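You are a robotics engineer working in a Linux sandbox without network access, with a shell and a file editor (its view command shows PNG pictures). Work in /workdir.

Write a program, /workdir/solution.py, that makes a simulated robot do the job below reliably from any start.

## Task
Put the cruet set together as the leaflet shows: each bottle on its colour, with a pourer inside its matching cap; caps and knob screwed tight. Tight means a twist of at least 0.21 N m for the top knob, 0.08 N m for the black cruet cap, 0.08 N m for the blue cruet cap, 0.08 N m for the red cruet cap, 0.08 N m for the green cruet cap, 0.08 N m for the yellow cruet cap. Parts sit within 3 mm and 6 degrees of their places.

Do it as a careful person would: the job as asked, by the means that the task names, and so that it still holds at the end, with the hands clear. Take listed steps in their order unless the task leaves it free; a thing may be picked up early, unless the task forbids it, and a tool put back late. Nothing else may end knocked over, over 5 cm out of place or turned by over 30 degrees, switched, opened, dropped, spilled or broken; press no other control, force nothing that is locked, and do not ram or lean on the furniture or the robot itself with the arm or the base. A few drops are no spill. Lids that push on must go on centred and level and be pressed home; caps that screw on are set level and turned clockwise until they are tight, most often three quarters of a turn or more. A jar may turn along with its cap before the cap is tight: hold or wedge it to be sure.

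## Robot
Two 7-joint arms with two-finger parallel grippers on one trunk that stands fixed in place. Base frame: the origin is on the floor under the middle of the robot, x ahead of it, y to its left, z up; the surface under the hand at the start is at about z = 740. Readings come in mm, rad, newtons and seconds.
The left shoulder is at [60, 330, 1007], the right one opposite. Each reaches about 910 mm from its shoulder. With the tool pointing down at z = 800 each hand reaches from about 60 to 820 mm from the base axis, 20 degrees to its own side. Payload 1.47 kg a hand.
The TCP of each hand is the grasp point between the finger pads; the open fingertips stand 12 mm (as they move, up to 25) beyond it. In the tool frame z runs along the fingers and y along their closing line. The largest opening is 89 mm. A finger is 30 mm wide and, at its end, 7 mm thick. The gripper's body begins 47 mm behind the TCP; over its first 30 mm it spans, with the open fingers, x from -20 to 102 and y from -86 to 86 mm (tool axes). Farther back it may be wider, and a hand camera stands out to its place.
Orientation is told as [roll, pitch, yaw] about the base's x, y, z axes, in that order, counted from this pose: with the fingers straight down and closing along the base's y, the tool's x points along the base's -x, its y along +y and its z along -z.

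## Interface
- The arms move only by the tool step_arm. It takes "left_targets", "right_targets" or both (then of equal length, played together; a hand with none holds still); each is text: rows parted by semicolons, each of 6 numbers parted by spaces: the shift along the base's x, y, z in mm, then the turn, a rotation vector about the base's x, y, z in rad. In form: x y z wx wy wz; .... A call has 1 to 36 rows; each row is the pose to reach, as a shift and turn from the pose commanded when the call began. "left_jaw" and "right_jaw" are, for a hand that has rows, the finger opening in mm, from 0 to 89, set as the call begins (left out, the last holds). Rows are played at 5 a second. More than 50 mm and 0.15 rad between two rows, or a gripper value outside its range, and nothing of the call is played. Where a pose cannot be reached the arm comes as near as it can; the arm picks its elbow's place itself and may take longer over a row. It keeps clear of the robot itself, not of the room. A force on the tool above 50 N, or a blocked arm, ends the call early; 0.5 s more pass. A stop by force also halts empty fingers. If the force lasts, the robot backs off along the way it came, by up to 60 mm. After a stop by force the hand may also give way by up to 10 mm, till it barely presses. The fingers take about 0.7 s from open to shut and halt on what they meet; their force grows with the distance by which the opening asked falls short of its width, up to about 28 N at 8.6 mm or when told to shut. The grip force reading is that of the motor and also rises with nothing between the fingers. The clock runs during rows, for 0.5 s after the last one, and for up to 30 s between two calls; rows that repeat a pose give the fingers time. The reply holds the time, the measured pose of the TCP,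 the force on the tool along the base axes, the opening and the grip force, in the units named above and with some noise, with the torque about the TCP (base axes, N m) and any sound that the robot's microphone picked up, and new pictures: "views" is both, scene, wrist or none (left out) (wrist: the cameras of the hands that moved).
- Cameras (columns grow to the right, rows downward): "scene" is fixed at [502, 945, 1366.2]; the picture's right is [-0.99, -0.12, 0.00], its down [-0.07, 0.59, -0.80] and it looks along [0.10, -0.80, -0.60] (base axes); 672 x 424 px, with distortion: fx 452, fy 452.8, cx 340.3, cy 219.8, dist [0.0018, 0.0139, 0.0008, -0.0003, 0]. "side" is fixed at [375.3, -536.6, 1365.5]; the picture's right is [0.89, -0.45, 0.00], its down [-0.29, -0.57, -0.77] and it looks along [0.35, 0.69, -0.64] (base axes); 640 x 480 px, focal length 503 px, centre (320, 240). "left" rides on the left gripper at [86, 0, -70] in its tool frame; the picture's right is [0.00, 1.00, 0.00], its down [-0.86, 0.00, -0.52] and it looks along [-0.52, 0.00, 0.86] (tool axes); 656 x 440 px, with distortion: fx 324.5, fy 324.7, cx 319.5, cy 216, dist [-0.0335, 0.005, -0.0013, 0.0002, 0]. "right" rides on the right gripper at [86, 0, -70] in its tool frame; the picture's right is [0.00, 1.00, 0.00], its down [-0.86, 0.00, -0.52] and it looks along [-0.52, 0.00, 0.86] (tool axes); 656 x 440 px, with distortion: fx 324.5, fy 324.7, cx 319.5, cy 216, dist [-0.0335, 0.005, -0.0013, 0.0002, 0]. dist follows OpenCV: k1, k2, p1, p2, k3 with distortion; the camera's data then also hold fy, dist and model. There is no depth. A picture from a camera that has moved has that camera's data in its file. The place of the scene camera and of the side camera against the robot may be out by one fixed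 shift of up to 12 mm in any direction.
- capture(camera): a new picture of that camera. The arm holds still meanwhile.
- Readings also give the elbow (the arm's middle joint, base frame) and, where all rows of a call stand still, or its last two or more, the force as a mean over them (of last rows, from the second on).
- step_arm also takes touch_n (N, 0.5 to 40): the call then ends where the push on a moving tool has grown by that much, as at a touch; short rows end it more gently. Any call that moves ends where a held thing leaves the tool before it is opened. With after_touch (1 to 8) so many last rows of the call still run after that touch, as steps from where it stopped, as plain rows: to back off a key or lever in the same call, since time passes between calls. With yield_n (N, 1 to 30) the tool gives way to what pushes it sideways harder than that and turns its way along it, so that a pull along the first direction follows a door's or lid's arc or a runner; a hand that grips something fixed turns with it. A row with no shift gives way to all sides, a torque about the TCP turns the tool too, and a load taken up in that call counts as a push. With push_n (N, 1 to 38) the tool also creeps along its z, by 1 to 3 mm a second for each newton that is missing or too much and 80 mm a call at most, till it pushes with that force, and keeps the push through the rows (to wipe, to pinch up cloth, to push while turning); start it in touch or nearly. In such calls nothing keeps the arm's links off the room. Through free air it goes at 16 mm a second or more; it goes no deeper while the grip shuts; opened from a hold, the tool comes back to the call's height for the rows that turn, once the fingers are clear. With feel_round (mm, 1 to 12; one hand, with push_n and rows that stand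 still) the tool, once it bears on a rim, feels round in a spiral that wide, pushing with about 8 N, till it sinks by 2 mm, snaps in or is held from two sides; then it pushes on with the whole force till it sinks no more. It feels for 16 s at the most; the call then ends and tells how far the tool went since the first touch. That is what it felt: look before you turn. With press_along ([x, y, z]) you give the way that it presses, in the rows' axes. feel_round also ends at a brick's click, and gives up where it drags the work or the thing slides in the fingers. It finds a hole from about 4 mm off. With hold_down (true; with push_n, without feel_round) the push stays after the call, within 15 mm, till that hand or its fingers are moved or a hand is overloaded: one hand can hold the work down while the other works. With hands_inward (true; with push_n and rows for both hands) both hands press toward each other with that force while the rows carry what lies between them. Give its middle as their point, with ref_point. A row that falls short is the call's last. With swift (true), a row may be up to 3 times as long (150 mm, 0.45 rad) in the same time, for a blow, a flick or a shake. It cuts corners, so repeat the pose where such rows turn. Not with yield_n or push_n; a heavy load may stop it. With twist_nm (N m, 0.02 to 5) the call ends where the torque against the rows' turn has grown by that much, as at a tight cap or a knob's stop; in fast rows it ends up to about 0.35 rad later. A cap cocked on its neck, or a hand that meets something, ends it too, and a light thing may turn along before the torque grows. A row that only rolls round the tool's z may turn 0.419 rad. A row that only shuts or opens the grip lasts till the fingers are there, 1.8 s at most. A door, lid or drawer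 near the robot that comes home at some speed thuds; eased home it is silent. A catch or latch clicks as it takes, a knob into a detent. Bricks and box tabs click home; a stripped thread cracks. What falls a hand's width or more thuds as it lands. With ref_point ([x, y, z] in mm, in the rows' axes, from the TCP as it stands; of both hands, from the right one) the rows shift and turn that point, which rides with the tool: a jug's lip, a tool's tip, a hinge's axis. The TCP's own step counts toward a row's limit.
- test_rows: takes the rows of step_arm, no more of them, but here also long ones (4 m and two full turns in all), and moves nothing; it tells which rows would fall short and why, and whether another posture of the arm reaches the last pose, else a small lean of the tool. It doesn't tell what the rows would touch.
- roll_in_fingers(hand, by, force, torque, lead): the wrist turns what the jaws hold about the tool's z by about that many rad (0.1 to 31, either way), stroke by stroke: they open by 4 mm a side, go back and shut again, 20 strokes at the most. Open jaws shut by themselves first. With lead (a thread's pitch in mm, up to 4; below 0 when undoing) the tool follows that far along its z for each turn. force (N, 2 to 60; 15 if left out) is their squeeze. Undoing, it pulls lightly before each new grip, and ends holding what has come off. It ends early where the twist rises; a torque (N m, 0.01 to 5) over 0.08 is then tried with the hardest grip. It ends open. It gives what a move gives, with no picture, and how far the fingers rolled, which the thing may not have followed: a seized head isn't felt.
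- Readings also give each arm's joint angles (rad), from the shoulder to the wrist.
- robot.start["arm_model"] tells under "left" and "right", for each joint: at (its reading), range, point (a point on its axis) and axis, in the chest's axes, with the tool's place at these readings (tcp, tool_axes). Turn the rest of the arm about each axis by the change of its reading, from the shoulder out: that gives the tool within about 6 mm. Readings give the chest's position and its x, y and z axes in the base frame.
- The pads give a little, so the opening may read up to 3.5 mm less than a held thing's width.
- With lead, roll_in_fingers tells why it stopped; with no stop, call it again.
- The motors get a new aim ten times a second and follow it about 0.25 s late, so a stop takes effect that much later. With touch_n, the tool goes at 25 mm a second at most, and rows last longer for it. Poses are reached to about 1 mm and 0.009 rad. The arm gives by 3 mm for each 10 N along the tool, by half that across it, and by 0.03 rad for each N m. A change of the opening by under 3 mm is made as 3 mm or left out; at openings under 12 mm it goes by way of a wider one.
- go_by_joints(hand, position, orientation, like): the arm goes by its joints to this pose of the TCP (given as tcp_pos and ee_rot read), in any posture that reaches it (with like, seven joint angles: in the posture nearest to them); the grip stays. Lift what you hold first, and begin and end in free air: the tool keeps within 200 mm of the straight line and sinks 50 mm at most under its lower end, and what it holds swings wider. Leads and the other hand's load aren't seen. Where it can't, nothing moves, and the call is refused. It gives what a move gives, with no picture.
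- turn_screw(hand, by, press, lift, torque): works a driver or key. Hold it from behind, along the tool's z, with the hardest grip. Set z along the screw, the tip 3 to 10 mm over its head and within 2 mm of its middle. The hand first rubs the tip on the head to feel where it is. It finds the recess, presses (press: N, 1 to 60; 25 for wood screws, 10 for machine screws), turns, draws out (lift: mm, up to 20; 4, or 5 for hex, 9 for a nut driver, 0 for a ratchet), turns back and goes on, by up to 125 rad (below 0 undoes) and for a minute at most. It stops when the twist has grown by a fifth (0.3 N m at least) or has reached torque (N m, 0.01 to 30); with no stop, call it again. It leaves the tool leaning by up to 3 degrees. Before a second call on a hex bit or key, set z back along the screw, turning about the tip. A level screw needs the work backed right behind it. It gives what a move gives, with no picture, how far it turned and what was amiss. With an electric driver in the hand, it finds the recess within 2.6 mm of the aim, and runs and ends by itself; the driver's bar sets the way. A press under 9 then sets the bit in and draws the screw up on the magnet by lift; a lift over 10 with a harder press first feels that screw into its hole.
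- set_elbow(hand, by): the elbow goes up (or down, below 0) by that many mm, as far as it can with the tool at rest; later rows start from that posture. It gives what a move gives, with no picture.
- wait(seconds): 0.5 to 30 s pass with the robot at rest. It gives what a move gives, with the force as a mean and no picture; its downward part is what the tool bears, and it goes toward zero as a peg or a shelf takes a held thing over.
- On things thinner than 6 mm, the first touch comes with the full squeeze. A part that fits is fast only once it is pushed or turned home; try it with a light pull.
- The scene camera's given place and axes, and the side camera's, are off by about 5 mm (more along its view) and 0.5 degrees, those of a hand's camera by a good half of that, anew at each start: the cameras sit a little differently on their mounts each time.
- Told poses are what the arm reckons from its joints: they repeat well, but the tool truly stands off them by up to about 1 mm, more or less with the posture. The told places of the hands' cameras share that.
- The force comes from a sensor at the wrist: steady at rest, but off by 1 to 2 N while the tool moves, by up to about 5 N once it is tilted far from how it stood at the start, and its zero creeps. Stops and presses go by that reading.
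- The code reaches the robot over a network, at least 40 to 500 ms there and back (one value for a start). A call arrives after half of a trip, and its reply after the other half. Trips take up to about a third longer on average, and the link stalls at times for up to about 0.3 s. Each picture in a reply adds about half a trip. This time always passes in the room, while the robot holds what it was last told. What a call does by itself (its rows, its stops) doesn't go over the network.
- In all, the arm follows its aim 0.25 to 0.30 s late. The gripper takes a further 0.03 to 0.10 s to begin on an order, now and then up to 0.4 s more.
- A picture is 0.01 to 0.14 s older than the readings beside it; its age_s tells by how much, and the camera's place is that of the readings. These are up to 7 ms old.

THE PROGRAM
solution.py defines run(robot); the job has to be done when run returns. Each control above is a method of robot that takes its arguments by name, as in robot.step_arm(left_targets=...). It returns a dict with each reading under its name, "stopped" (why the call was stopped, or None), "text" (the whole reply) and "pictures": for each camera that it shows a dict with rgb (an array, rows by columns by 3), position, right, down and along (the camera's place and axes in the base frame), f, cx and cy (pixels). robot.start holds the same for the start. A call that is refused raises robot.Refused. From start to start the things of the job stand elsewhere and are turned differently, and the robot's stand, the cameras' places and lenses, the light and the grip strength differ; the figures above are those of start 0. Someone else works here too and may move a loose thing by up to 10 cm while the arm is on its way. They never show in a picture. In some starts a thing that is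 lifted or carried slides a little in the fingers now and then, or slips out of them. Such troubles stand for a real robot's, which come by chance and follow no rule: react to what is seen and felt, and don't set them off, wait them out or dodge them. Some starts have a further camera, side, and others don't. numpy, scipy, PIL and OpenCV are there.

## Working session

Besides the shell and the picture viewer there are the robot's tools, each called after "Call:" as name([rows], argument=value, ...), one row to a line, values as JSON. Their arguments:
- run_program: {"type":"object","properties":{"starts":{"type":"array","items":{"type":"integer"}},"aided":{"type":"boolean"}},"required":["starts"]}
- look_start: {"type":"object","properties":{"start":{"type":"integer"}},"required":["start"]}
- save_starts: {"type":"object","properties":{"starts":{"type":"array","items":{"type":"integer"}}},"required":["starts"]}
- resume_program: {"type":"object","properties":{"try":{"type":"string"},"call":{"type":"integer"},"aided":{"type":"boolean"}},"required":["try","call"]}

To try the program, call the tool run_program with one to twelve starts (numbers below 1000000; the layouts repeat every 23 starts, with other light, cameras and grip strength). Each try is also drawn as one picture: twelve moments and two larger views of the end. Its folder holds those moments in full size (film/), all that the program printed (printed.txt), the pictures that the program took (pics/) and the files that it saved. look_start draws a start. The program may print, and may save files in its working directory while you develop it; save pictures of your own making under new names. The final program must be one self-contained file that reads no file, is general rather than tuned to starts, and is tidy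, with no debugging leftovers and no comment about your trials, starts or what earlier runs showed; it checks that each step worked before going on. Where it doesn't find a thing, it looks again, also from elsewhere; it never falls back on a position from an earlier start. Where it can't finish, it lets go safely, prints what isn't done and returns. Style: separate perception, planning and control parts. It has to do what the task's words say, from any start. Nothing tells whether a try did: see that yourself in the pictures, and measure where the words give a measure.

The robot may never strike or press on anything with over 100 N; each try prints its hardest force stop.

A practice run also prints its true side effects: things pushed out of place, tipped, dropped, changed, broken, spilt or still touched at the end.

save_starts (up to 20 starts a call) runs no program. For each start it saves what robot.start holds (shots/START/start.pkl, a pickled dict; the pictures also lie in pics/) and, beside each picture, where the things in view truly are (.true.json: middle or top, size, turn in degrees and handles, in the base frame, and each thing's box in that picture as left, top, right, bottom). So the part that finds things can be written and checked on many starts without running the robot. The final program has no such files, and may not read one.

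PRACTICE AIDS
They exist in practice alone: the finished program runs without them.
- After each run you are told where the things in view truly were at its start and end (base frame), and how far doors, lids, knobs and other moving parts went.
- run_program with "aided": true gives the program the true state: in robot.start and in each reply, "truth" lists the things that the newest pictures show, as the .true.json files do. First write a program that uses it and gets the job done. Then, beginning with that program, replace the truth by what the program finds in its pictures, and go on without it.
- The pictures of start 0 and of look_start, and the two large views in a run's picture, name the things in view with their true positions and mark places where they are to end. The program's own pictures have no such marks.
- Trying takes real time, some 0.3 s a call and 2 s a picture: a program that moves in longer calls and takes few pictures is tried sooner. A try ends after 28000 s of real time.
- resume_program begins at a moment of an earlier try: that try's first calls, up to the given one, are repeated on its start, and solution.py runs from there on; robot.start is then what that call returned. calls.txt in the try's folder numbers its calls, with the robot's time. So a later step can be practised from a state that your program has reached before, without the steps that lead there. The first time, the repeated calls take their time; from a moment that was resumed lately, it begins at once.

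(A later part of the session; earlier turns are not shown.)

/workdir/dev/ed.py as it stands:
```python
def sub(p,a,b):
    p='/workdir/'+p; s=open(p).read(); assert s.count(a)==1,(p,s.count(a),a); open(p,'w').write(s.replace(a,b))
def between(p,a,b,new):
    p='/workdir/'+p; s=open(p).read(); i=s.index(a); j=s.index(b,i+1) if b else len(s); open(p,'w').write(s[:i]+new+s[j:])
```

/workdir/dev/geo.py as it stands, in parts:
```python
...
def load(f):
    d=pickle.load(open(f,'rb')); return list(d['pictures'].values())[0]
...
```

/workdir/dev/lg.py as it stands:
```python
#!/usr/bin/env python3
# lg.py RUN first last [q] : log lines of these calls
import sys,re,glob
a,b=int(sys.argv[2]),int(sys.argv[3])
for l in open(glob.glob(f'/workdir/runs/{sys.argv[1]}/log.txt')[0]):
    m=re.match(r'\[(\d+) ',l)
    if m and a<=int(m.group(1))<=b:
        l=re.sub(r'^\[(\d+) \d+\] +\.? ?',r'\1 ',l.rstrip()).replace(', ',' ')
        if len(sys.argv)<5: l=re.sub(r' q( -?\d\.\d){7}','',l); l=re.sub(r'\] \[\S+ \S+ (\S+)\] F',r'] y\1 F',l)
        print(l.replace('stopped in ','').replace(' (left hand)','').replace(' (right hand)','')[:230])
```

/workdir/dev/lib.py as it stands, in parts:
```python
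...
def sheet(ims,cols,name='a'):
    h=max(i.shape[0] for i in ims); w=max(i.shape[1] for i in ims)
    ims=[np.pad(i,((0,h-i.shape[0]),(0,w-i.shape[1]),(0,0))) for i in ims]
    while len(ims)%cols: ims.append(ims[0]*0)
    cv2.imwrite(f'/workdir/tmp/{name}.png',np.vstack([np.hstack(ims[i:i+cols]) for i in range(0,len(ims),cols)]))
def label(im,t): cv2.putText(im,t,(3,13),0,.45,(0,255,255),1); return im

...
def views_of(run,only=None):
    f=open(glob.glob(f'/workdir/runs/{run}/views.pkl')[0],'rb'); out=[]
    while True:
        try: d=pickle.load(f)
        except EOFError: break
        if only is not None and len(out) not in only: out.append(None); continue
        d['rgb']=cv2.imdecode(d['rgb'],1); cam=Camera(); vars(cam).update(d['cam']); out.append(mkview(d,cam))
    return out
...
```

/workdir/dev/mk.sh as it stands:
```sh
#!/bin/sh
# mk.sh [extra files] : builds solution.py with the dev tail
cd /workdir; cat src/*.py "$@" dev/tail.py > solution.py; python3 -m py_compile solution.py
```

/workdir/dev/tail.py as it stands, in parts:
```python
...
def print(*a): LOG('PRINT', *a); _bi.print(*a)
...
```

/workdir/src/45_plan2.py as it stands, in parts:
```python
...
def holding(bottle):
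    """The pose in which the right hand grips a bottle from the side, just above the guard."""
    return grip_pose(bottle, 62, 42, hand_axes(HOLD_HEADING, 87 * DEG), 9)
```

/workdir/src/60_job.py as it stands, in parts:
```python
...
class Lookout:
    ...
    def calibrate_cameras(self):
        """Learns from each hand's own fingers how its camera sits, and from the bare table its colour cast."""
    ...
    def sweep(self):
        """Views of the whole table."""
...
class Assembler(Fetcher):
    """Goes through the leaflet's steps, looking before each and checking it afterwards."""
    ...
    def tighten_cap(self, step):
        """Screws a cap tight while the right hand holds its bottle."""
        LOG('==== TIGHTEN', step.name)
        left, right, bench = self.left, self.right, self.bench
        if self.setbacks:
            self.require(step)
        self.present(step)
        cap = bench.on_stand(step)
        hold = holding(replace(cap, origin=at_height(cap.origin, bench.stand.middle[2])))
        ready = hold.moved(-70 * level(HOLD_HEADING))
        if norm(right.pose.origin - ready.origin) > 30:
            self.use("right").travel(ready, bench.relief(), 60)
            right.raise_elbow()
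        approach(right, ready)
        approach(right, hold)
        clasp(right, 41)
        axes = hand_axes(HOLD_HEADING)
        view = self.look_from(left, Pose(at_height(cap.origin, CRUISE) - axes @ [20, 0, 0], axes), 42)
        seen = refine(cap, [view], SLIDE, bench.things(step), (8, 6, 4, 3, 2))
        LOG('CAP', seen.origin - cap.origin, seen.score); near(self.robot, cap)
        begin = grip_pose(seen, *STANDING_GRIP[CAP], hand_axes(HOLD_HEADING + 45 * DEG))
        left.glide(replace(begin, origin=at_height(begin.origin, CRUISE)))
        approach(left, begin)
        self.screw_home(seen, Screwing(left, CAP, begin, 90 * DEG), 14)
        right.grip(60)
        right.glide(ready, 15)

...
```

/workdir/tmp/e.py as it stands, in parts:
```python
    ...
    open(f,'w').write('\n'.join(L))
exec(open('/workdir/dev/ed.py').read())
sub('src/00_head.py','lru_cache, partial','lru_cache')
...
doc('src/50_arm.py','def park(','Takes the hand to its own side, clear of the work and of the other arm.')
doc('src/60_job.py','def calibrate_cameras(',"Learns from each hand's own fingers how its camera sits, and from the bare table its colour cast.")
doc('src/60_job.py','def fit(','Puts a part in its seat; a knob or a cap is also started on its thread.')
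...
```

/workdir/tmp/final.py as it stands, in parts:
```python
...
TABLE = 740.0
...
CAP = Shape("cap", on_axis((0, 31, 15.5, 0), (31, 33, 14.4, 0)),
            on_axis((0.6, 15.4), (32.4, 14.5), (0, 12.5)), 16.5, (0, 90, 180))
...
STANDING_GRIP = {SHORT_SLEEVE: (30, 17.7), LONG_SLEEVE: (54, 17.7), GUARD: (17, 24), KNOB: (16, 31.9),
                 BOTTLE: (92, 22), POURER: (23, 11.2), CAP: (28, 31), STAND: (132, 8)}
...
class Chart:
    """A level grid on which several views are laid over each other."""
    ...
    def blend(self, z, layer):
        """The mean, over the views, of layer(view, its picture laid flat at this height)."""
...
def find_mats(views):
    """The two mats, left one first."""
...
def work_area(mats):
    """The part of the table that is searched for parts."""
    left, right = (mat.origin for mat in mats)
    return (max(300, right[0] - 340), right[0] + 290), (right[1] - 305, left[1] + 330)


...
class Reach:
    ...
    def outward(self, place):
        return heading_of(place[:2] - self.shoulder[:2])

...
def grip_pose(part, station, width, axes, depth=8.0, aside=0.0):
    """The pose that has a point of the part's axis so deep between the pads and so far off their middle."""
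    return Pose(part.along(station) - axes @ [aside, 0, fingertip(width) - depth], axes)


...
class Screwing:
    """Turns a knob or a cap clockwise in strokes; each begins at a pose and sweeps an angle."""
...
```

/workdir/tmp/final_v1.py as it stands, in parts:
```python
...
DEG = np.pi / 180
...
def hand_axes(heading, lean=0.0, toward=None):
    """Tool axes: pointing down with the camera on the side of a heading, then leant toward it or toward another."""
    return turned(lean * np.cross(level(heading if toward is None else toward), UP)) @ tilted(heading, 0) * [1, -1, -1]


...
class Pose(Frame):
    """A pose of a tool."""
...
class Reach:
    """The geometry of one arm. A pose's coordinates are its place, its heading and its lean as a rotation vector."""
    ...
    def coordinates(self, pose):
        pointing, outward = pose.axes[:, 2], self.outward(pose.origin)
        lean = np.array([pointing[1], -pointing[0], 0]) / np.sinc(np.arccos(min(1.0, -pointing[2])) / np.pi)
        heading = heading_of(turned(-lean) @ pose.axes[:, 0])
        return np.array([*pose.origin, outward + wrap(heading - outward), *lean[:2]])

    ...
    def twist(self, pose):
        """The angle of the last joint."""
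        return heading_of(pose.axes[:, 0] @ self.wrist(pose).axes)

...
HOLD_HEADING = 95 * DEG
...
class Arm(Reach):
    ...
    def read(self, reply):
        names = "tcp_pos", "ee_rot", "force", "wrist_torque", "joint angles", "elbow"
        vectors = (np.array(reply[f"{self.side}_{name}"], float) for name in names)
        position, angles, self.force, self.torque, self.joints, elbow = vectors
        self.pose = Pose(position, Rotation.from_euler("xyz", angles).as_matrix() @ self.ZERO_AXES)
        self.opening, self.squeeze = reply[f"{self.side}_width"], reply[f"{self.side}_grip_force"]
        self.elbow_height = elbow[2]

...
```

```bash
cd /workdir && python3 - <<'E'
L=[l.split() for l in open('runs/038_start85384/calls.txt')]
prev=0
out=[]
for l in L:
    n=int(l[0])
    if n>900 and n<1800 and l[3]!='step_arm': out.append('%d:%s@%d'%(n,l[3][:4],float(l[1])))
print(' '.join(out))
E
ls runs/038_start85384/pics/*.png | sed 's/.*\///' | sort -n | awk -F_ '$1>950 && $1<1800' | tr '\n' ' '; cat dev/x3.py | head -40; cat dev/faults.py
```

```text
901:test@1942 904:capt@1952 906:capt@1954 907:test@1955 913:capt@1966 935:capt@2015 941:test@2025 945:capt@2034 947:capt@2037 948:test@2037 954:capt@2049 976:capt@2098 984:capt@2111 994:capt@2126 1001:capt@2154 1019:capt@2185 1029:capt@2202 1034:capt@2213 1053:capt@2245 1063:capt@2261 1068:capt@2273 1086:capt@2303 1096:capt@2319 1101:capt@2331 1119:capt@2361 1129:capt@2377 1134:capt@2389
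951_right.png 953_right.png 967_left.png 969_left.png 976_left.png 999_left.png 1009_left.png 1011_left.png 1018_left.png 1041_left.png 1049_left.png 1059_left.png 1066_left.png 1084_left.png 1094_left.png 1100_left.png 1119_left.png 1129_left.png 1134_left.png 1152_left.png 1163_left.png 1168_left.png 1186_left.png 1196_left.png 1201_left.png 
def run(robot):
    job=Job(robot); rel=Relief([])
    def lean(p): return round(np.degrees(np.arccos(min(1,-p.axes[2,2])))*np.sign(p.axes[2,0]+1e-9))
    for a in job.arms.values(): a.home()
    for side in ('right','left'):
        arm=job.use(side); P=np.array([400.,-5,830])
        arm.travel(Pose(P,hand_axes(arm.outward(P))),rel); arm.glide(Pose(P,hand_axes(arm.outward(P))))
        r=robot.set_elbow(hand=side,by=300); arm.read(r); LOG('ELBOW',r[side+'_elbow'],arm.elbow(arm.wrist(arm.pose).origin))
        for L in (-35,30,38,46,52,58):
            o='MAP %s %d:'%(side,L)
            for h in range(-180,180,20):
                pose=Pose(at_height(P,775),hand_axes(arm.outward(P)+h*DEG,L*DEG))
                o+=' %d%s%s%.1f'%(h,'+' if arm.can_visit([(pose,None)],rel) else 'x','a' if arm.allows(pose) else '_',abs(arm.twist(pose)))
            LOG(o)
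        arm.park(rel)
        r=robot.set_elbow(hand=side,by=300); arm.read(r); LOG('ELBOW',r[side+'_elbow'],arm.elbow(arm.wrist(arm.pose).origin))

# ---- fault injection ----
_plan = {}
def _draw(job):
    r = np.random.default_rng(int(abs(job.left.pose.origin.sum() * 10 + job.right.pose.origin[0] * 1000)))
    for f, lo, hi, p in (('tilt', 4, 9, .4), ('rim', 9, 14, .4), ('rim', 14, 19, .35), ('cock', 14, 19, .3), ('drop', 0, 19, .7), ('err', 0, 4, .45), ('err', 4, 19, .45)):
        if r.random() < p: _plan[KIT[r.integers(lo, hi)]] = f
    job.strip = r.random() < .35; job.rng = r
    LOG('PLAN', [(KIT.index(s), f) for s, f in _plan.items()], job.strip)
_insert = Assembler.insert
def _insert2(s, step):
    arm, f, d = s.left, _plan.pop(step, None), level(s.rng.random() * 7)
    if f: LOG('FAULT', f, d)
    if f == 'drop':
        arm.glide(Pose(arm.above(Pose(arm.aim.origin, hand_axes(arm.outward(arm.aim.origin), .6)), arm.load, s.bench.relief()).origin, arm.aim.axes))
        arm.glide(Pose(arm.aim.origin, hand_axes(arm.outward(arm.aim.origin), .6)))
        arm.load = None; arm.grip(70); raise Setback('dropped')
    if f == 'err': arm.load = replace(arm.load, part=arm.load.part.moved((3.5 if step.shape in (BOTTLE, CAP) else 2.2) * d))
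    _insert(s, step)
    seat = s.bench.on_stand(step)
    if f == 'tilt':
        arm.glide(arm.aim.raised(9), 3); arm.glide(arm.aim.moved(turn=6.5 * DEG * d, about=seat.along(38)), 2)
    if f == 'rim':
        arm.glide(arm.aim.raised(11.5), 3); arm.glide(arm.aim.moved((2.5 if step.shape is POURER else 3.2) * d), 2)
    if f == 'cock':
        arm.glide(arm.aim.raised(3), 3); foot = arm.load.at(arm.aim).origin
        arm.glide(arm.aim.moved(turn=9 * DEG * d, about=foot), 2); lower(arm, arm.aim.raised(-3), 20, 99); arm.glide(arm.aim.raised(-2.5))
        p = arm.load.at(arm.aim); arm.play([arm.aim.moved(-UP * .4 * a, -p.axis * a, p.origin) for a in np.arange(.1, 2.2, .1)], twist_nm=.08)
Assembler.insert = _insert2
def run(robot):
    job = Assembler(robot); _draw(job); job.run()
    if job.strip and not job.tasks():
        LOG('FAULT strip')
        for t in (.22, .33, .5):
            THREADS[CAP] = (2.7, t * .7, t)
            try: job.tighten_cap(min(KIT[-5:], key=job.turn_needed))
            except Setback as e: LOG('PRINT x:', e); break
        job.clear_hands()
        THREADS[KNOB] = (1.25, .5, .75); job.tighten_knob(KIT[3])
```

```bash
cd /workdir && python3 - <<'E'
import itertools
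L=[l.split() for l in open('runs/038_start85384/calls.txt')]
T=[float(l[1]) for l in L]
rows=[(int(l[0]),l[3][:4],T[i]-T[i-1]) for i,l in enumerate(L) if i>=1100]
out=[]
for k,g in itertools.groupby(rows,key=lambda r:(r[1],'s' if 0.75<r[2]<1.35 else round(r[2],1))):
    g=list(g); out.append('%d:%s%s%s'%(g[0][0],'' if k[0]=='step' else k[0],k[1],'x%d'%len(g) if len(g)>1 else ''))
s=' '.join(out); print(len(out)); print(s[:3500])
E
```

```text
362
1101:capt0.1 1102:2.3 1103:3.8 1104:sx6 1110:1.4 1111:1.7 1112:s 1113:3.3 1114:sx2 1116:1.8 1117:s 1118:5.3 1119:capt0.0 1120:2.2 1121:2.7 1122:s 1123:1.4 1124:3.4 1125:1.5 1126:sx2 1128:1.8 1129:capt0.1 1130:s 1131:4.2 1132:1.6 1133:4.3 1134:capt0.1 1135:7.9 1136:2.3 1137:3.7 1138:sx4 1142:7.9 1143:5.0 1144:sx102 1246:3.0 1247:8.0 1248:5.1 1249:sx103 1352:2.9 1353:7.8 1354:5.1 1355:sx102 1457:3.0 1458:s 1459:7.9 1460:4.4 1461:sx102 1563:3.0 1564:7.8 1565:4.9 1566:sx102 1668:2.9 1669:s 1670:7.8 1671:4.8 1672:sx102 1774:3.0 1775:s 1776:7.9 1777:4.6 1778:sx102 1880:3.0 1881:s 1882:7.9 1883:3.8 1884:sx103 1987:7.8 1988:5.0 1989:sx102 2091:2.4 2092:s 2093:8.1 2094:3.8 2095:s 2096:4.9 2097:s 2098:6.5 2099:2.4 2100:capt0.1 2101:2.5 2102:capt0.1 2103:1.9 2104:capt0.1 2105:1.9 2106:capt0.1 2107:2.3 2108:capt0.1 2109:1.9 2110:capt0.1 2111:3.3 2112:1.9 2113:capt0.0 2114:2.4 2115:capt0.0 2116:2.3 2117:capt0.1 2118:2.3 2119:capt0.1 2120:2.3 2121:capt0.1 2122:2.3 2123:capt0.1 2124:12.5 2125:capt0.1 2126:2.1 2127:1.5 2128:2.0 2129:2.8 2130:sx2 2132:2.2 2133:capt0.1 2134:3.9 2135:6.9 2136:6.5 2137:4.2 2138:1.8 2139:4.2 2140:capt0.1 2141:7.9 2142:4.3 2143:3.7 2144:sx3 2147:12.2 2148:8.7 2149:5.5 2150:sx78 2228:7.8 2229:3.1 2230:1.4 2231:5.1 2232:go_b3.7 2233:s 2234:6.5 2235:3.2 2236:capt0.1 2237:2.5 2238:capt0.1 2239:1.9 2240:capt0.1 2241:1.9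 2242:capt0.1 2243:2.3 2244:capt0.1 2245:1.9 2246:capt0.1 2247:4.1 2248:2.3 2249:capt0.0 2250:2.4 2251:capt0.0 2252:2.5 2253:capt0.1 2254:2.5 2255:capt0.0 2256:2.4 2257:capt0.1 2258:2.3 2259:capt0.0 2260:26.5 2261:capt0.1 2262:2.2 2263:1.4 2264:2.0 2265:2.5 2266:sx2 2268:2.3 2269:capt0.1 2270:4.0 2271:6.9 2272:6.4 2273:4.2 2274:1.6 2275:4.3 2276:capt0.1 2277:7.9 2278:4.0 2279:3.8 2280:sx3 2283:9.5 2284:8.2 2285:8.3 2286:sx78 2364:7.9 2365:3.1 2366:1.4 2367:5.1 2368:go_b4.1 2369:s 2370:6.5 2371:2.9 2372:capt0.1 2373:2.5 2374:capt0.1 2375:1.9 2376:capt0.1 2377:1.9 2378:capt0.1 2379:2.3 2380:capt0.0 2381:1.9 2382:capt0.1 2383:3.8 2384:1.8 2385:capt0.1 2386:2.3 2387:capt0.1 2388:2.3 2389:capt0.1 2390:2.4 2391:capt0.1 2392:2.3 2393:capt0.1 2394:2.3 2395:capt0.1 2396:24.7 2397:capt0.0 2398:2.2 2399:1.4 2400:2.0 2401:2.4 2402:sx2 2404:2.3 2405:capt0.0 2406:4.0 2407:6.9 2408:6.4 2409:4.2 2410:1.8 2411:4.3 2412:capt0.1 2413:7.9 2414:4.0 2415:3.8 2416:sx3 2419:11.5 2420:11.0 2421:5.5 2422:sx76 2498:1.9 2499:s 2500:7.9 2501:3.0 2502:1.8 2503:5.1 2504:go_b3.8 2505:s 2506:6.5 2507:2.5 2508:capt0.1 2509:2.5 2510:capt0.1 2511:1.9 2512:capt0.0 2513:2.0 2514:capt0.0 2515:2.3 2516:capt0.1 2517:1.9 2518:capt0.1 2519:3.3 2520:1.9 2521:capt0.1 2522:2.3 2523:capt0.1 2524:2.3 2525:capt0.1 2526:2.3 2527:capt0.1 2528:2.3 2529:capt0.1 2530:2.3 2531:capt0.1 2532:12.2 2533:capt0.1 2534:2.1 2535:1.4 2536:2.0 2537:2.4 2538:sx2 2540:2.2 2541:capt0.1 2542:3.9 2543:6.9 2544:6.5 2545:4.2 2546:1.8 2547:4.2 2548:capt0.1 2549:8.1 2550:4.1 2551:4.0 2552:s 2553:1.6 2554:s 2555:10.5 2556:9.8 2557:7.5 2558:sx75 2633:1.9 2634:sx2 2636:7.8 2637:3.9 2638:s 2639:5.1 2640:go_b4.2 2641:s 2642:6.5 2643:3.3 2644:capt0.1 2645:2.5 2646:capt0.1 2647:1.9 2648:capt0.1 2649:1.8 2650:capt0.2 2651:2.3 2652:capt0.0 2653:2.0 2654:capt0.0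 2655:4.2 2656:2.2 2657:capt0.1 2658:2.3 2659:capt0.1 2660:2.5 2661:capt0.1 2662:2.5 2663:capt0.1 2664:2.3 2665:capt0.1 2666:2.3 2667:capt0.1 2668:24.8 2669:capt0.0 2670:2.2 2671:1.4 2672:2.0 2673:2.6 2674:sx2 2676:2.2 2677:capt0.1 2678:4.0 2679:6.9 2680:6.4 2681:4.2 2682:1.6 2683:4.5 2684:capt0.0 2685:8.0 2686:3.9 2687:3.8 2688:sx3 2691:7.
```

```bash
cd /workdir && cat dev/lib.py && cat dev/t9.py && python3 - <<'E'
exec(open('tmp/final_v1.py').read())
r=Reach('left')
for p in [(407,39),(435,42),(419,65),(400,2)]:
    pose=Pose(np.array([*p,885.]),hand_axes(HOLD_HEADING+45*DEG))
    print(p, round(r.twist(pose),3), round(r.coordinates(pose)[3]/DEG,1))
import pickle,glob
s=pickle.load(open(sorted(glob.glob('shots/*/start.pkl'))[0],'rb'))
for k,v in s['arm_model']['left'].items(): print(k, v)
E
ls shots | wc -l; df -h /workdir | tail -1; nproc
```

```text
import glob,pickle,time,sys
for _f in sorted(glob.glob('/workdir/src/*.py')): exec(compile(open(_f).read(),_f,'exec'))
np.set_printoptions(precision=2,suppress=True,linewidth=160)
ALL=[23,24,25,26,4,5,6,7,8,9,10,11]; OLD=[0,1,2,3]
def shots(s): return pickle.load(open(f'/workdir/data/s{s}.pkl','rb'))
def mkview(d,cam): return View(d,d['tcp'],d['axes'],d['width'],cam)
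def truths(S):
    T={}
    for d in S:
        for t in d['truth'] or []:
            T[(t['name'],tuple(np.round(np.array(t['centre'])/8)) if t['name']=='pourer' else 0)]=t
    out=[]
    for t in T.values():
        if not any(o['name']==t['name'] and norm(np.subtract(o['centre'],t['centre']))<4 for o in out): out.append(t)
    return out
def overlay(view,parts,centre=None,half=60,zoom=4,others=(),gamma=0.7):
    im=np.clip(view.picture['rgb']/view.camera.tint*0.7,0,1)**gamma
    im=(255*im[...,::-1]).astype(np.uint8)
    if centre is None: c=np.array([328,220.]); size=(656*zoom,440*zoom)
    else: c=view.project(np.array(centre,float)); size=(int(2*half*zoom),)*2
    M=np.array([[zoom,0,size[0]/2-zoom*c[0]],[0,zoom,size[1]/2-zoom*c[1]]])
    out=cv2.warpAffine(im,M,size,flags=cv2.INTER_CUBIC)
    for p in parts:
        pts,_=visible_edges(p,view,[o for o in others if o is not p])
        for q in view.project(pts)@M[:,:2].T+M[:,2]:
            if 0<=q[0]<size[0]-1 and 0<=q[1]<size[1]-1: out[int(q[1]+.5-(zoom>2)*.5):int(q[1]+.5-(zoom>2)*.5)+1+(zoom>2),int(q[0]+.5-(zoom>2)*.5):int(q[0]+.5-(zoom>2)*.5)+1+(zoom>2)]=(255,0,255)
    return out
def sheet(ims,cols,name='a'):
    h=max(i.shape[0] for i in ims); w=max(i.shape[1] for i in ims)
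    ims=[np.pad(i,((0,h-i.shape[0]),(0,w-i.shape[1]),(0,0))) for i in ims]
    while len(ims)%cols: ims.append(ims[0]*0)
    cv2.imwrite(f'/workdir/tmp/{name}.png',np.vstack([np.hstack(ims[i:i+cols]) for i in range(0,len(ims),cols)]))
def label(im,t): cv2.putText(im,t,(3,13),0,.45,(0,255,255),1); return im

def shape_of(t):
    n=t['name']
    for k,sh in (('stand',STAND),('guard',GUARD),('short',SHORT_SLEEVE),('long',LONG_SLEEVE),('knob',KNOB),('cap',CAP),('banded',BOTTLE),('pourer',POURER)):
        if k in n: return sh
def setup(s):
    S=shots(s); cams={}; FV=[]
    for h,i in (('left',0),('right',2)):
        cam=cams[h]=Camera()
        F=[mkview(d,cam) for d in S[i:i+2]]; find_fingers(cam,F); calibrate(F); FV+=F; cam.tint=table_tint(F[0])
    V=[mkview(d,cams[d['hand']]) for d in S if d['name']=='s']
    mats=find_mats(V); leaf=find_leaflet(V,mats); cams['fixed']=calibrate(FV,V,mats+[leaf])
    return S,cams,V
CANDS=[]
EXTRA=[]
def DEBUG(c,*a): CANDS.extend(c); a and EXTRA.append(a)
KINDS=[(SHORT_SLEEVE,''),(GUARD,''),(LONG_SLEEVE,''),(KNOB,'')]+[(BOTTLE,c) for c in COLOURS]+[(POURER,'')]*5+[(CAP,c) for c in COLOURS]
def brief(p): return '%s(%d,%d,%d t%d %.2f)'%(p.name.replace(' sleeve','').replace(' bottle','B').replace(' cap','C').replace('pourer','P'),*p.middle.round(),round(p.tilt/DEG),p.score)
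def found(s):
    SH={v.name:v for v in globals().values() if isinstance(v,(Shape,Slab))}
    F=[Part(SH[n],o,a,c) for n,o,a,c in pickle.load(open(f'/workdir/data/found{s}.pkl','rb'))]
    return F+fittings_of(F[:2])
def oblique(p,V,F,want):
    W=[v for v in V if v.sees(p.skin(),[f for f in F if f is not p and f.shape is BOTTLE]).mean()>.95] or V
    return min(W,key=lambda v:abs(np.arctan2(apart(v.eye,p.middle),300)/DEG-want))
def views_of(run,only=None):
    f=open(glob.glob(f'/workdir/runs/{run}/views.pkl')[0],'rb'); out=[]
    while True:
        try: d=pickle.load(f)
        except EOFError: break
        if only is not None and len(out) not in only: out.append(None); continue
        d['rgb']=cv2.imdecode(d['rgb'],1); cam=Camera(); vars(cam).update(d['cam']); out.append(mkview(d,cam))
    return out
def LOG(*a): print(*a)
exec(open('/workdir/dev/lib.py').read())
cv2.setNumThreads(1)
def one(s):
    S,cams,V=setup(s); T=[time.time()]; CANDS.clear()
    *mats,leaf=cams['fixed']; st=find_stand(V); T.append(time.time())
    F=Finder(V,[st,leaf],mats,work_area(mats)).find(KINDS); T.append(time.time())
    rej=[c for c in best(CANDS,99) if c not in F and c.score>.17 and not any(overlap(c,f) and f.score>c.score+.12 for f in F) and not any(c.shape is f.shape and c.colour==f.colour and norm(c.middle-f.middle)<12 for f in F)]
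    pickle.dump([(p.shape.name,p.origin,p.axes,p.colour) for p in mats+[leaf,st]+F],open(f'/workdir/data/found{s}.pkl','wb'))
    bad=[t['name']+str(t['centre'])+str(t['tilt']) for t in truths(S) if shape_of(t) not in (None,STAND,GUARD) and not any(f.shape is shape_of(t) and norm(f.along(f.shape.height/2)-t['centre'])<3.5 and (abs(f.tilt/DEG-t['tilt'])<8) for f in F)]
    return '%d n=%d t=%s low %s\n   rej %s BAD %s'%(s,len(F),np.diff(T).round(),' '.join(map(brief,best(F,99)[-3:])),' '.join(map(brief,rej[:3])),bad)
from multiprocessing import Pool
with Pool(2) as p:
    for r in p.imap(one,[int(a) for a in sys.argv[1:]] or ALL): print(r)
(407, 39) 3.141 140.0
(435, 42) 3.098 140.0
(419, 65) 3.079 140.0
(400, 2) -3.072 -220.0
at [1.31947, -0.55693, -0.95627, 2.19074, -0.46199, 1.32313, -2.5775]
range [[-3.05433, 3.05433], [-2.02458, 2.05949], [-3.05433, 3.05433], [-0.05236, 3.15905], [-3.05433, 3.05433], [-1.65806, 3.10669], [-3.05433, 3.05433]]
point [[60.0, 330.0, 0.0], [60.0, 330.0, 0.0], [21.5, 480.0, 248.7], [69.4, 465.8, 264.7], [382.9, 308.5, 248.0], [382.9, 308.5, 248.0], [447.2, 267.9, 151.0]]
axis [[0.0, 0.0, -1.0], [0.9686, 0.2486, 0.0], [0.1314, -0.512, -0.8489], [0.386, 0.8152, -0.4319], [-0.8195, 0.5179, 0.2453], [0.5343, 0.8453, 0.0003], [0.0, -0.0003, 1.0]]
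slides [False, False, False, False, False, False, False]
tcp [447.2, 267.9, 1.2]
tool_axes [[-1.0, -0.0005, 0.0], [-0.0005, 1.0, 0.0003], [0.0, 0.0003, -1.0]]
12
/dev/vda        252G  6.2G   76G   8% /
2
```

```bash
cd /workdir && python3 - <<'E'
exec(open('dev/ed.py').read())
sub('src/60_job.py','''        begin = grip_pose(seen, *STANDING_GRIP[CAP], hand_axes(HOLD_HEADING + 45 * DEG))
''','''        begin, sweep = cap_stroke(left, seen)
''')
sub('src/60_job.py','Screwing(left, CAP, begin, 90 * DEG), 14)','Screwing(left, CAP, begin, sweep), 16)')
sub('src/45_plan2.py','''    return grip_pose(bottle, 62, 42, hand_axes(HOLD_HEADING, 87 * DEG), 9)
''','''    return grip_pose(bottle, 62, 42, hand_axes(HOLD_HEADING, 87 * DEG), 9)


def cap_stroke(reach, cap):
    """The first pose and the sweep of a stroke on a held bottle's cap: clear of the knob, within the wrist's range."""
    first, last = min(HOLD_HEADING + 45 * DEG, reach.outward(cap.origin) + 2.85), HOLD_HEADING - 45 * DEG
    return grip_pose(cap, *STANDING_GRIP[CAP], hand_axes(first)), first - last
''')
E
cat > dev/x4.py <<'E'
SURVEY = {"left": SURVEY["left"] + [(380, 600, 0), (390, 380, 0), (380, 160, 0)], "right": SURVEY["right"] + [(380, 20, 0), (380, -110, 0), (390, -240, 0)]}
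def run(robot):
    job = Assembler(robot); job.calibrate_cameras(); job.sweep()
E
dev/mk.sh dev/x4.py
```

```text
(no output)
```

Call:
run_program(starts=[48790,85384,18,21,10,14], aided=true)

```text
start 48790: the program ran to its end; ended at 64 s after 51 calls; force stops 0; side effects: none; picture: runs/039_start48790/film.png
truly, at the start (base frame, mm): cruet stand middle [639.0, 200.0, 815.0], turned -101.0 degrees; short sleeve middle [500.0, 557.0, 768.0], turned -87.0 degrees; long sleeve middle [457.0, 587.0, 773.0], turned 140.0 degrees; ring guard middle [649.0, 537.0, 760.0], turned 1.0 degrees; black banded cruet middle [558.0, -204.0, 798.0], turned 120.0 degrees; pourer middle [648.0, -85.0, 763.0], turned -15.0 degrees; blue banded cruet middle [515.0, 30.0, 798.0], turned -90.0 degrees; pourer middle [613.0, -39.0, 763.0], turned -40.0 degrees; red banded cruet middle [676.0, 32.0, 798.0], turned -66.0 degrees; pourer middle [753.0, -18.0, 763.0], turned -117.0 degrees; green banded cruet middle [522.0, -74.0, 798.0], turned 174.0 degrees; pourer middle [570.0, -48.0, 763.0], turned 175.0 degrees; yellow banded cruet middle [615.0, 30.0, 798.0], turned -90.0 degrees; pourer middle [747.0, -81.0, 763.0], turned 107.0 degrees; top knob middle [510.0, 375.0, 763.0], turned 90.0 degrees; black cruet cap middle [584.0, -130.0, 766.0], turned 121.0 degrees
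truly, at the end (base frame, mm): cruet stand middle [639.0, 200.0, 815.0], turned -101.0 degrees; short sleeve middle [500.0, 557.0, 768.0], turned -87.0 degrees; long sleeve middle [457.0, 587.0, 773.0], turned 140.0 degrees; ring guard middle [649.0, 537.0, 760.0], turned 1.0 degrees; black banded cruet middle [558.0, -204.0, 798.0], turned 120.0 degrees; pourer middle [648.0, -85.0, 763.0], turned -15.0 degrees; blue banded cruet middle [515.0, 30.0, 798.0], turned -90.0 degrees; pourer middle [613.0, -39.0, 763.0], turned -40.0 degrees; red banded cruet middle [676.0, 32.0, 798.0], turned -66.0 degrees; pourer middle [753.0, -18.0, 763.0], turned -117.0 degrees; green banded cruet middle [522.0, -74.0, 798.0], turned 174.0 degrees; pourer middle [570.0, -48.0, 763.0], turned 175.0 degrees; yellow banded cruet middle [615.0, 30.0, 798.0], turned -90.0 degrees; pourer middle [747.0, -81.0, 763.0], turned 107.0 degrees; top knob middle [510.0, 375.0, 763.0], turned 90.0 degrees; black cruet cap middle [584.0, -130.0, 766.0], turned 121.0 degrees

start 85384: the program ran to its end; ended at 63 s after 51 calls; force stops 0; side effects: none; picture: runs/039_start85384/film.png
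truly, at the start (base frame, mm): cruet stand middle [585.0, 100.0, 815.0], turned -90.0 degrees; short sleeve middle [502.0, 482.0, 749.0], turned -173.0 degrees; long sleeve middle [475.0, 478.0, 773.0], turned -176.0 degrees; ring guard middle [648.0, 307.0, 760.0], turned 92.0 degrees; black banded cruet middle [665.0, -145.0, 798.0], turned -90.0 degrees; pourer middle [633.0, -231.0, 763.0], turned 58.0 degrees; blue banded cruet middle [515.0, -70.0, 798.0], turned -90.0 degrees; pourer middle [531.0, -245.0, 763.0], turned -100.0 degrees; red banded cruet middle [733.0, 34.0, 760.0], turned -5.0 degrees; pourer middle [557.0, -288.0, 763.0], turned 143.0 degrees; green banded cruet middle [591.0, -161.0, 798.0], turned -120.0 degrees; pourer middle [634.0, -297.0, 763.0], turned 6.0 degrees; yellow banded cruet middle [615.0, -70.0, 798.0], turned -90.0 degrees; pourer middle [716.0, -192.0, 763.0], turned 104.0 degrees; top knob middle [510.0, 275.0, 763.0], turned 90.0 degrees; black cruet cap middle [481.0, -133.0, 766.0], turned 77.0 degrees
truly, at the end (base frame, mm): cruet stand middle [585.0, 100.0, 815.0], turned -90.0 degrees; short sleeve middle [502.0, 482.0, 749.0], turned -173.0 degrees; long sleeve middle [475.0, 478.0, 773.0], turned -176.0 degrees; ring guard middle [648.0, 307.0, 760.0], turned 92.0 degrees; black banded cruet middle [665.0, -145.0, 798.0], turned -90.0 degrees; pourer middle [633.0, -231.0, 763.0], turned 58.0 degrees; blue banded cruet middle [515.0, -70.0, 798.0], turned -90.0 degrees; pourer middle [531.0, -245.0, 763.0], turned -100.0 degrees; red banded cruet middle [733.0, 34.0, 760.0], turned -5.0 degrees; pourer middle [557.0, -288.0, 763.0], turned 143.0 degrees; green banded cruet middle [591.0, -161.0, 798.0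], turned -120.0 degrees; pourer middle [634.0, -297.0, 763.0], turned 6.0 degrees; yellow banded cruet middle [615.0, -70.0, 798.0], turned -90.0 degrees; pourer middle [716.0, -192.0, 763.0], turned 104.0 degrees; top knob middle [510.0, 275.0, 763.0], turned 90.0 degrees; black cruet cap middle [481.0, -133.0, 766.0], turned 77.0 degrees

start 18: the program ran to its end; ended at 61 s after 51 calls; force stops 0; side effects: none; picture: runs/039_start18/film.png
truly, at the start (base frame, mm): cruet stand middle [508.0, 154.0, 815.0], turned -176.0 degrees; short sleeve middle [474.0, 450.0, 768.0], turned 133.0 degrees; long sleeve middle [486.0, 522.0, 773.0], turned -16.0 degrees; ring guard middle [673.0, 391.0, 760.0], turned 155.0 degrees; black banded cruet middle [665.0, -95.0, 798.0], turned -90.0 degrees; pourer middle [470.0, -186.0, 763.0], turned 81.0 degrees; blue banded cruet middle [515.0, -20.0, 798.0], turned -90.0 degrees; pourer middle [731.0, -76.0, 763.0], turned -38.0 degrees; red banded cruet middle [664.0, -26.0, 798.0], turned 3.0 degrees; pourer middle [723.0, -129.0, 763.0], turned 11.0 degrees; green banded cruet middle [571.0, -56.0, 798.0], turned -4.0 degrees; pourer middle [629.0, -144.0, 763.0], turned 1.0 degrees; yellow banded cruet middle [582.0, 7.0, 798.0], turned 18.0 degrees; pourer middle [509.0, -92.0, 763.0], turned 53.0 degrees; top knob middle [510.0, 325.0, 763.0], turned 90.0 degrees; black cruet cap middle [674.0, -253.0, 766.0], turned -176.0 degrees
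truly, at the end (base frame, mm): cruet stand middle [508.0, 154.0, 815.0], turned -176.0 degrees; short sleeve middle [474.0, 450.0, 768.0], turned 133.0 degrees; long sleeve middle [486.0, 522.0, 773.0], turned -16.0 degrees; ring guard middle [673.0, 391.0, 760.0], turned 155.0 degrees; black banded cruet middle [665.0, -95.0, 798.0], turned -90.0 degrees; pourer middle [470.0, -186.0, 763.0], turned 81.0 degrees; blue banded cruet middle [515.0, -20.0, 798.0], turned -90.0 degrees; pourer middle [731.0, -76.0, 763.0], turned -38.0 degrees; red banded cruet middle [664.0, -26.0, 798.0], turned 3.0 degrees; pourer middle [723.0, -129.0, 763.0], turned 11.0 degrees; green banded cruet middle [571.0, -56.0, 798.0], turned -4.0 degrees; pourer middle [629.0, -144.0, 763.0], turned 1.0 degrees; yellow banded cruet middle [582.0, 7.0, 798.0], turned 18.0 degrees; pourer middle [509.0, -92.0, 763.0], turned 53.0 degrees; top knob middle [510.0, 325.0, 763.0], turned 90.0 degrees; black cruet cap middle [674.0, -253.0, 766.0], turned -176.0 degrees

start 21: the program ran to its end; ended at 63 s after 51 calls; force stops 0; side effects: none; picture: runs/039_start21/film.png
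truly, at the start (base frame, mm): cruet stand middle [551.0, 109.0, 815.0], turned -5.0 degrees; short sleeve middle [622.0, 454.0, 768.0], turned 83.0 degrees; long sleeve middle [604.0, 492.0, 773.0], turned 25.0 degrees; ring guard middle [699.0, 345.0, 760.0], turned -90.0 degrees; black banded cruet middle [684.0, -135.0, 798.0], turned -178.0 degrees; pourer middle [506.0, -159.0, 753.0], turned -121.0 degrees; blue banded cruet middle [565.0, -70.0, 798.0], turned -90.0 degrees; pourer middle [754.0, -127.0, 763.0], turned 111.0 degrees; red banded cruet middle [717.0, -52.0, 798.0], turned -109.0 degrees; pourer middle [647.0, -198.0, 763.0], turned -32.0 degrees; green banded cruet middle [615.0, -145.0, 798.0], turned -90.0 degrees; pourer middle [704.0, -226.0, 763.0], turned 165.0 degrees; yellow banded cruet middle [632.0, -73.0, 798.0], turned -114.0 degrees; pourer middle [528.0, -296.0, 763.0], turned 37.0 degrees; top knob middle [560.0, 275.0, 763.0], turned 90.0 degrees; black cruet cap middle [799.0, -153.0, 766.0], turned -10.0 degrees
truly, at the end (base frame, mm): cruet stand middle [551.0, 109.0, 815.0], turned -5.0 degrees; short sleeve middle [622.0, 454.0, 768.0], turned 83.0 degrees; long sleeve middle [604.0, 492.0, 773.0], turned 25.0 degrees; ring guard middle [699.0, 345.0, 760.0], turned -90.0 degrees; black banded cruet middle [684.0, -135.0, 798.0], turned -178.0 degrees; pourer middle [506.0, -159.0, 753.0], turned -121.0 degrees; blue banded cruet middle [565.0, -70.0, 798.0], turned -90.0 degrees; pourer middle [754.0, -127.0, 763.0], turned 111.0 degrees; red banded cruet middle [717.0, -52.0, 798.0], turned -109.0 degrees; pourer middle [647.0, -198.0, 763.0], turned -32.0 degrees; green banded cruet middle [615.0, -145.0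, 798.0], turned -90.0 degrees; pourer middle [704.0, -226.0, 763.0], turned 165.0 degrees; yellow banded cruet middle [632.0, -73.0, 798.0], turned -114.0 degrees; pourer middle [528.0, -296.0, 763.0], turned 37.0 degrees; top knob middle [560.0, 275.0, 763.0], turned 90.0 degrees; black cruet cap middle [799.0, -153.0, 766.0], turned -10.0 degrees

start 10: the program ran to its end; ended at 64 s after 51 calls; force stops 0; side effects: none; picture: runs/039_start10/film.png
truly, at the start (base frame, mm): cruet stand middle [586.0, 315.0, 815.0], turned -91.0 degrees; short sleeve middle [482.0, 680.0, 758.0], turned -138.0 degrees; long sleeve middle [473.0, 557.0, 783.0], turned -119.0 degrees; ring guard middle [648.0, 655.0, 760.0], turned 73.0 degrees; black banded cruet middle [690.0, -54.0, 798.0], turned 122.0 degrees; pourer middle [724.0, 26.0, 763.0], turned -105.0 degrees; blue banded cruet middle [515.0, 130.0, 798.0], turned -90.0 degrees; pourer middle [468.0, 83.0, 763.0], turned 176.0 degrees; red banded cruet middle [751.0, 191.0, 788.0], turned -69.0 degrees; pourer middle [475.0, -3.0, 763.0], turned 176.0 degrees; green banded cruet middle [540.0, 60.0, 798.0], turned -159.0 degrees; pourer middle [779.0, 53.0, 751.0], turned -74.0 degrees; yellow banded cruet middle [615.0, 130.0, 798.0], turned -90.0 degrees; pourer middle [673.0, 4.0, 763.0], turned 104.0 degrees; top knob middle [631.0, 463.0, 763.0], turned -124.0 degrees; black cruet cap middle [666.0, 96.0, 766.0], turned -93.0 degrees
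truly, at the end (base frame, mm): cruet stand middle [586.0, 315.0, 815.0], turned -91.0 degrees; short sleeve middle [482.0, 680.0, 758.0], turned -138.0 degrees; long sleeve middle [473.0, 557.0, 783.0], turned -119.0 degrees; ring guard middle [648.0, 655.0, 760.0], turned 73.0 degrees; black banded cruet middle [690.0, -54.0, 798.0], turned 122.0 degrees; pourer middle [724.0, 26.0, 763.0], turned -105.0 degrees; blue banded cruet middle [515.0, 130.0, 798.0], turned -90.0 degrees; pourer middle [468.0, 83.0, 763.0], turned 176.0 degrees; red banded cruet middle [751.0, 191.0, 788.0], turned -69.0 degrees; pourer middle [475.0, -3.0, 763.0], turned 176.0 degrees; green banded cruet middle [540.0, 60.0, 798.0], turned -159.0 degrees; pourer middle [779.0, 53.0, 751.0], turned -74.0 degrees; yellow banded cruet middle [615.0, 130.0, 798.0], turned -90.0 degrees; pourer middle [673.0, 4.0, 763.0], turned 104.0 degrees; top knob middle [631.0, 463.0, 763.0], turned -124.0 degrees; black cruet cap middle [666.0, 96.0, 766.0], turned -93.0 degrees

start 14: the program ran to its end; ended at 68 s after 51 calls; force stops 0; side effects: none; picture: runs/039_start14/film.png
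truly, at the start (base frame, mm): cruet stand middle [514.0, 312.0, 815.0], turned 96.0 degrees; short sleeve middle [557.0, 486.0, 768.0], turned 88.0 degrees; long sleeve middle [426.0, 584.0, 749.0], turned -89.0 degrees; ring guard middle [622.0, 638.0, 760.0], turned 90.0 degrees; black banded cruet middle [687.0, 47.0, 798.0], turned 105.0 degrees; pourer middle [623.0, 90.0, 763.0], turned 136.0 degrees; blue banded cruet middle [515.0, 130.0, 798.0], turned -90.0 degrees; pourer middle [798.0, 37.0, 750.0], turned 106.0 degrees; red banded cruet middle [747.0, 348.0, 788.0], turned -121.0 degrees; pourer middle [499.0, -46.0, 763.0], turned 41.0 degrees; green banded cruet middle [559.0, 20.0, 798.0], turned 28.0 degrees; pourer middle [517.0, 77.0, 763.0], turned 121.0 degrees; yellow banded cruet middle [622.0, 161.0, 798.0], turned 135.0 degrees; pourer middle [573.0, 92.0, 763.0], turned -5.0 degrees; top knob middle [655.0, 464.0, 763.0], turned 175.0 degrees; black cruet cap middle [784.0, -107.0, 755.0], turned 90.0 degrees
truly, at the end (base frame, mm): cruet stand middle [514.0, 312.0, 815.0], turned 96.0 degrees; short sleeve middle [557.0, 486.0, 768.0], turned 88.0 degrees; long sleeve middle [426.0, 584.0, 749.0], turned -89.0 degrees; ring guard middle [622.0, 638.0, 760.0], turned 90.0 degrees; black banded cruet middle [687.0, 47.0, 798.0], turned 105.0 degrees; pourer middle [623.0, 90.0, 763.0], turned 136.0 degrees; blue banded cruet middle [515.0, 130.0, 798.0], turned -90.0 degrees; pourer middle [798.0, 37.0, 750.0], turned 106.0 degrees; red banded cruet middle [747.0, 348.0, 788.0], turned -121.0 degrees; pourer middle [499.0, -46.0, 763.0], turned 41.0 degrees; green banded cruet middle [559.0, 20.0, 798.0], turned 28.0 degrees;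 pourer middle [517.0, 77.0, 763.0], turned 121.0 degrees; yellow banded cruet middle [622.0, 161.0, 798.0], turned 135.0 degrees; pourer middle [573.0, 92.0, 763.0], turned -5.0 degrees; top knob middle [655.0, 464.0, 763.0], turned 175.0 degrees; black cruet cap middle [784.0, -107.0, 755.0], turned 90.0 degrees
```

```bash
cd /workdir && cat > dev/t25.py <<'E'
exec(open('/workdir/dev/lib.py').read())
ims=[]
for s in (48790,85384,18,21,10,14):
    V=views_of('039_start%d'%s)[4:]
    ch=Chart(V,2.5,((50,1000),(-600,1000)))
    im=ch.blend(TABLE,lambda v,f:f)
    im=(255*np.clip(im*0.7,0,1)**.7)[::-1,::-1,::-1].astype(np.uint8).copy()
    mats=find_mats(V); (a,b),(c,d)=work_area(mats)
    px=lambda x,y:(int((1000-y)/2.5),int((1000-x)/2.5))
    cv2.rectangle(im,px(a,c),px(b,d),(255,0,255),1)
    for x in (150,200,250):
        for y in range(-600,1000,100): cv2.circle(im,px(x,y),1,(0,255,255),-1)
    print(s,[m.origin.round() for m in mats])
    ims.append(label(im,str(s)))
sheet(ims,2)
E
python3 dev/t25.py; python3 dev/lg.py 039_start48790 20 51 q | grep -v view | cut -c1-170
```

```text
48790 [array([616., 445., 740.]), array([617., -74., 740.])]
85384 [array([614., 345., 740.]), array([ 616., -175.,  740.])]
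18 [array([614., 397., 740.]), array([ 617., -124.,  740.])]
21 [array([664., 347., 740.]), array([ 664., -173.,  740.])]
10 [array([614., 547., 740.]), array([616.,  27., 740.])]
14 [array([614., 547., 740.]), array([614.,  25., 740.])]
21 r 8 jaw=89 [447.9 1.4 948.0] [-0.002 0.63 -2.435] F [0.0 0.1 -0.7] T [0.03 -0.05 0.0] w 88.8 q 0.4 -0.1 0.3 2.5 0.2 0.1 -0.1
23 r 6 jaw=89 [444.9 -123.6 947.7] [0.003 0.627 -2.644] F [-0.1 0.2 -0.8] T [0.02 -0.08 -0.01] w 88.8 q 0.4 -0.4 0.2 2.8 0.2 0.1 -0.2
25 r 1  [445.0 -123.3 951.6] [0.003 0.627 -2.644] F [-0.2 0.0 -0.5] T [0.03 -0.07 -0.01] w 88.8 q 0.4 -0.4 0.2 2.8 0.2 0.2 -0.2
26 r 7 jaw=89 [321.7 -43.5 984.9] [0.002 0.0 -2.311] F [0.0 0.2 -0.2] T [-0.02 0.0 0.01] w 88.8 q 0.4 -0.3 0.4 2.3 0.1 1.2 -0.1
28 r 5 jaw=89 [309.2 -159.2 985.1] [-0.003 0.007 -2.539] F [0.1 0.2 0.0] T [-0.03 0.01 0.02] w 88.8 q 0.3 -0.6 0.2 2.5 0.1 1.2 -0.1
30 r 5 jaw=89 [306.9 -262.8 985.1] [-0.002 0.003 -2.875] F [0.0 0.2 0.3] T [-0.03 -0.01 0.0] w 88.8 q 0.2 -0.8 0.1 2.6 0.1 1.3 -0.1
32 r 10  [329.9 -520.0 970.5] [-0.002 -0.004 2.529] F [0.1 0.2 -0.1] T [-0.02 0.01 0.01] w 88.8 q -0.3 -0.5 -0.3 2.5 -0.1 1.1 0.1
33 l 6 jaw=89 [446.4 584.4 950.2] [-0.004 0.623 -2.557] F [0.0 0.0 -0.3] T [0.01 -0.02 -0.01] w 88.3 q -0.4 -0.3 -0.2 2.7 -0.2 0.1 0.2
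35 l 8 jaw=89 [638.3 586.0 949.3] [-0.007 0.571 -2.724] F [-0.3 0.3 -0.2] T [-0.04 -0.05 -0.04] w 88.3 q -0.3 0.3 -0.1 2.0 0.1 0.3 -0.0
37 l 8 jaw=89 [636.1 376.9 949.6] [-0.002 0.572 -3.063] F [-0.4 0.3 -0.1] T [-0.04 -0.05 -0.03] w 88.3 q -0.1 0.1 0.0 2.2 -0.0 0.2 0.0
39 l 8 jaw=89 [637.3 168.9 949.4] [0.002 0.574 2.867] F [-0.5 0.2 -0.1] T [-0.04 -0.05 -0.02] w 88.3 q 0.1 0.2 0.2 2.2 -0.1 0.3 0.0
41 l 8 jaw=89 [442.8 171.4 947.6] [-0.003 0.625 2.744] F [-0.6 0.2 -0.2] T [-0.04 -0.07 0.0] w 88.3 q 0.3 -0.5 0.2 2.8 0.3 0.2 -0.2
43 l 8 jaw=89 [441.4 377.0 947.6] [0.0 0.628 -3.026] F [-0.5 0.1 -0.2] T [-0.02 -0.07 -0.01] w 88.3 q -0.2 -0.6 0.1 2.9 0.2 0.2 -0.1
45 l 1  [441.5 376.9 949.6] [-0.002 0.628 -3.026] F [-0.4 0.1 -0.2] T [-0.01 -0.06 -0.03] w 88.3 q -0.2 -0.6 0.1 2.9 0.2 0.2 -0.1
46 l 9 jaw=89 [313.9 544.7 985.1] [-0.005 0.0 -2.438] F [0.0 -0.1 0.0] T [0.0 0.0 -0.01] w 88.3 q -0.6 -0.5 -0.1 2.4 -0.1 1.2 0.1
48 l 7 jaw=89 [304.7 366.7 984.8] [-0.002 -0.002 -2.99] F [-0.1 0.4 0.0] T [-0.06 -0.02 0.0] w 88.3 q -0.3 -0.8 0.1 2.7 0.1 1.3 -0.1
50 l 7 jaw=89 [303.8 200.4 984.8] [0.0 0.004 2.653] F [-0.1 0.1 0.0] T [-0.01 -0.01 0.0] w 88.3 q 0.0 -0.8 0.4 2.6 0.2 1.3 -0.2
51 END cpu 1
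```

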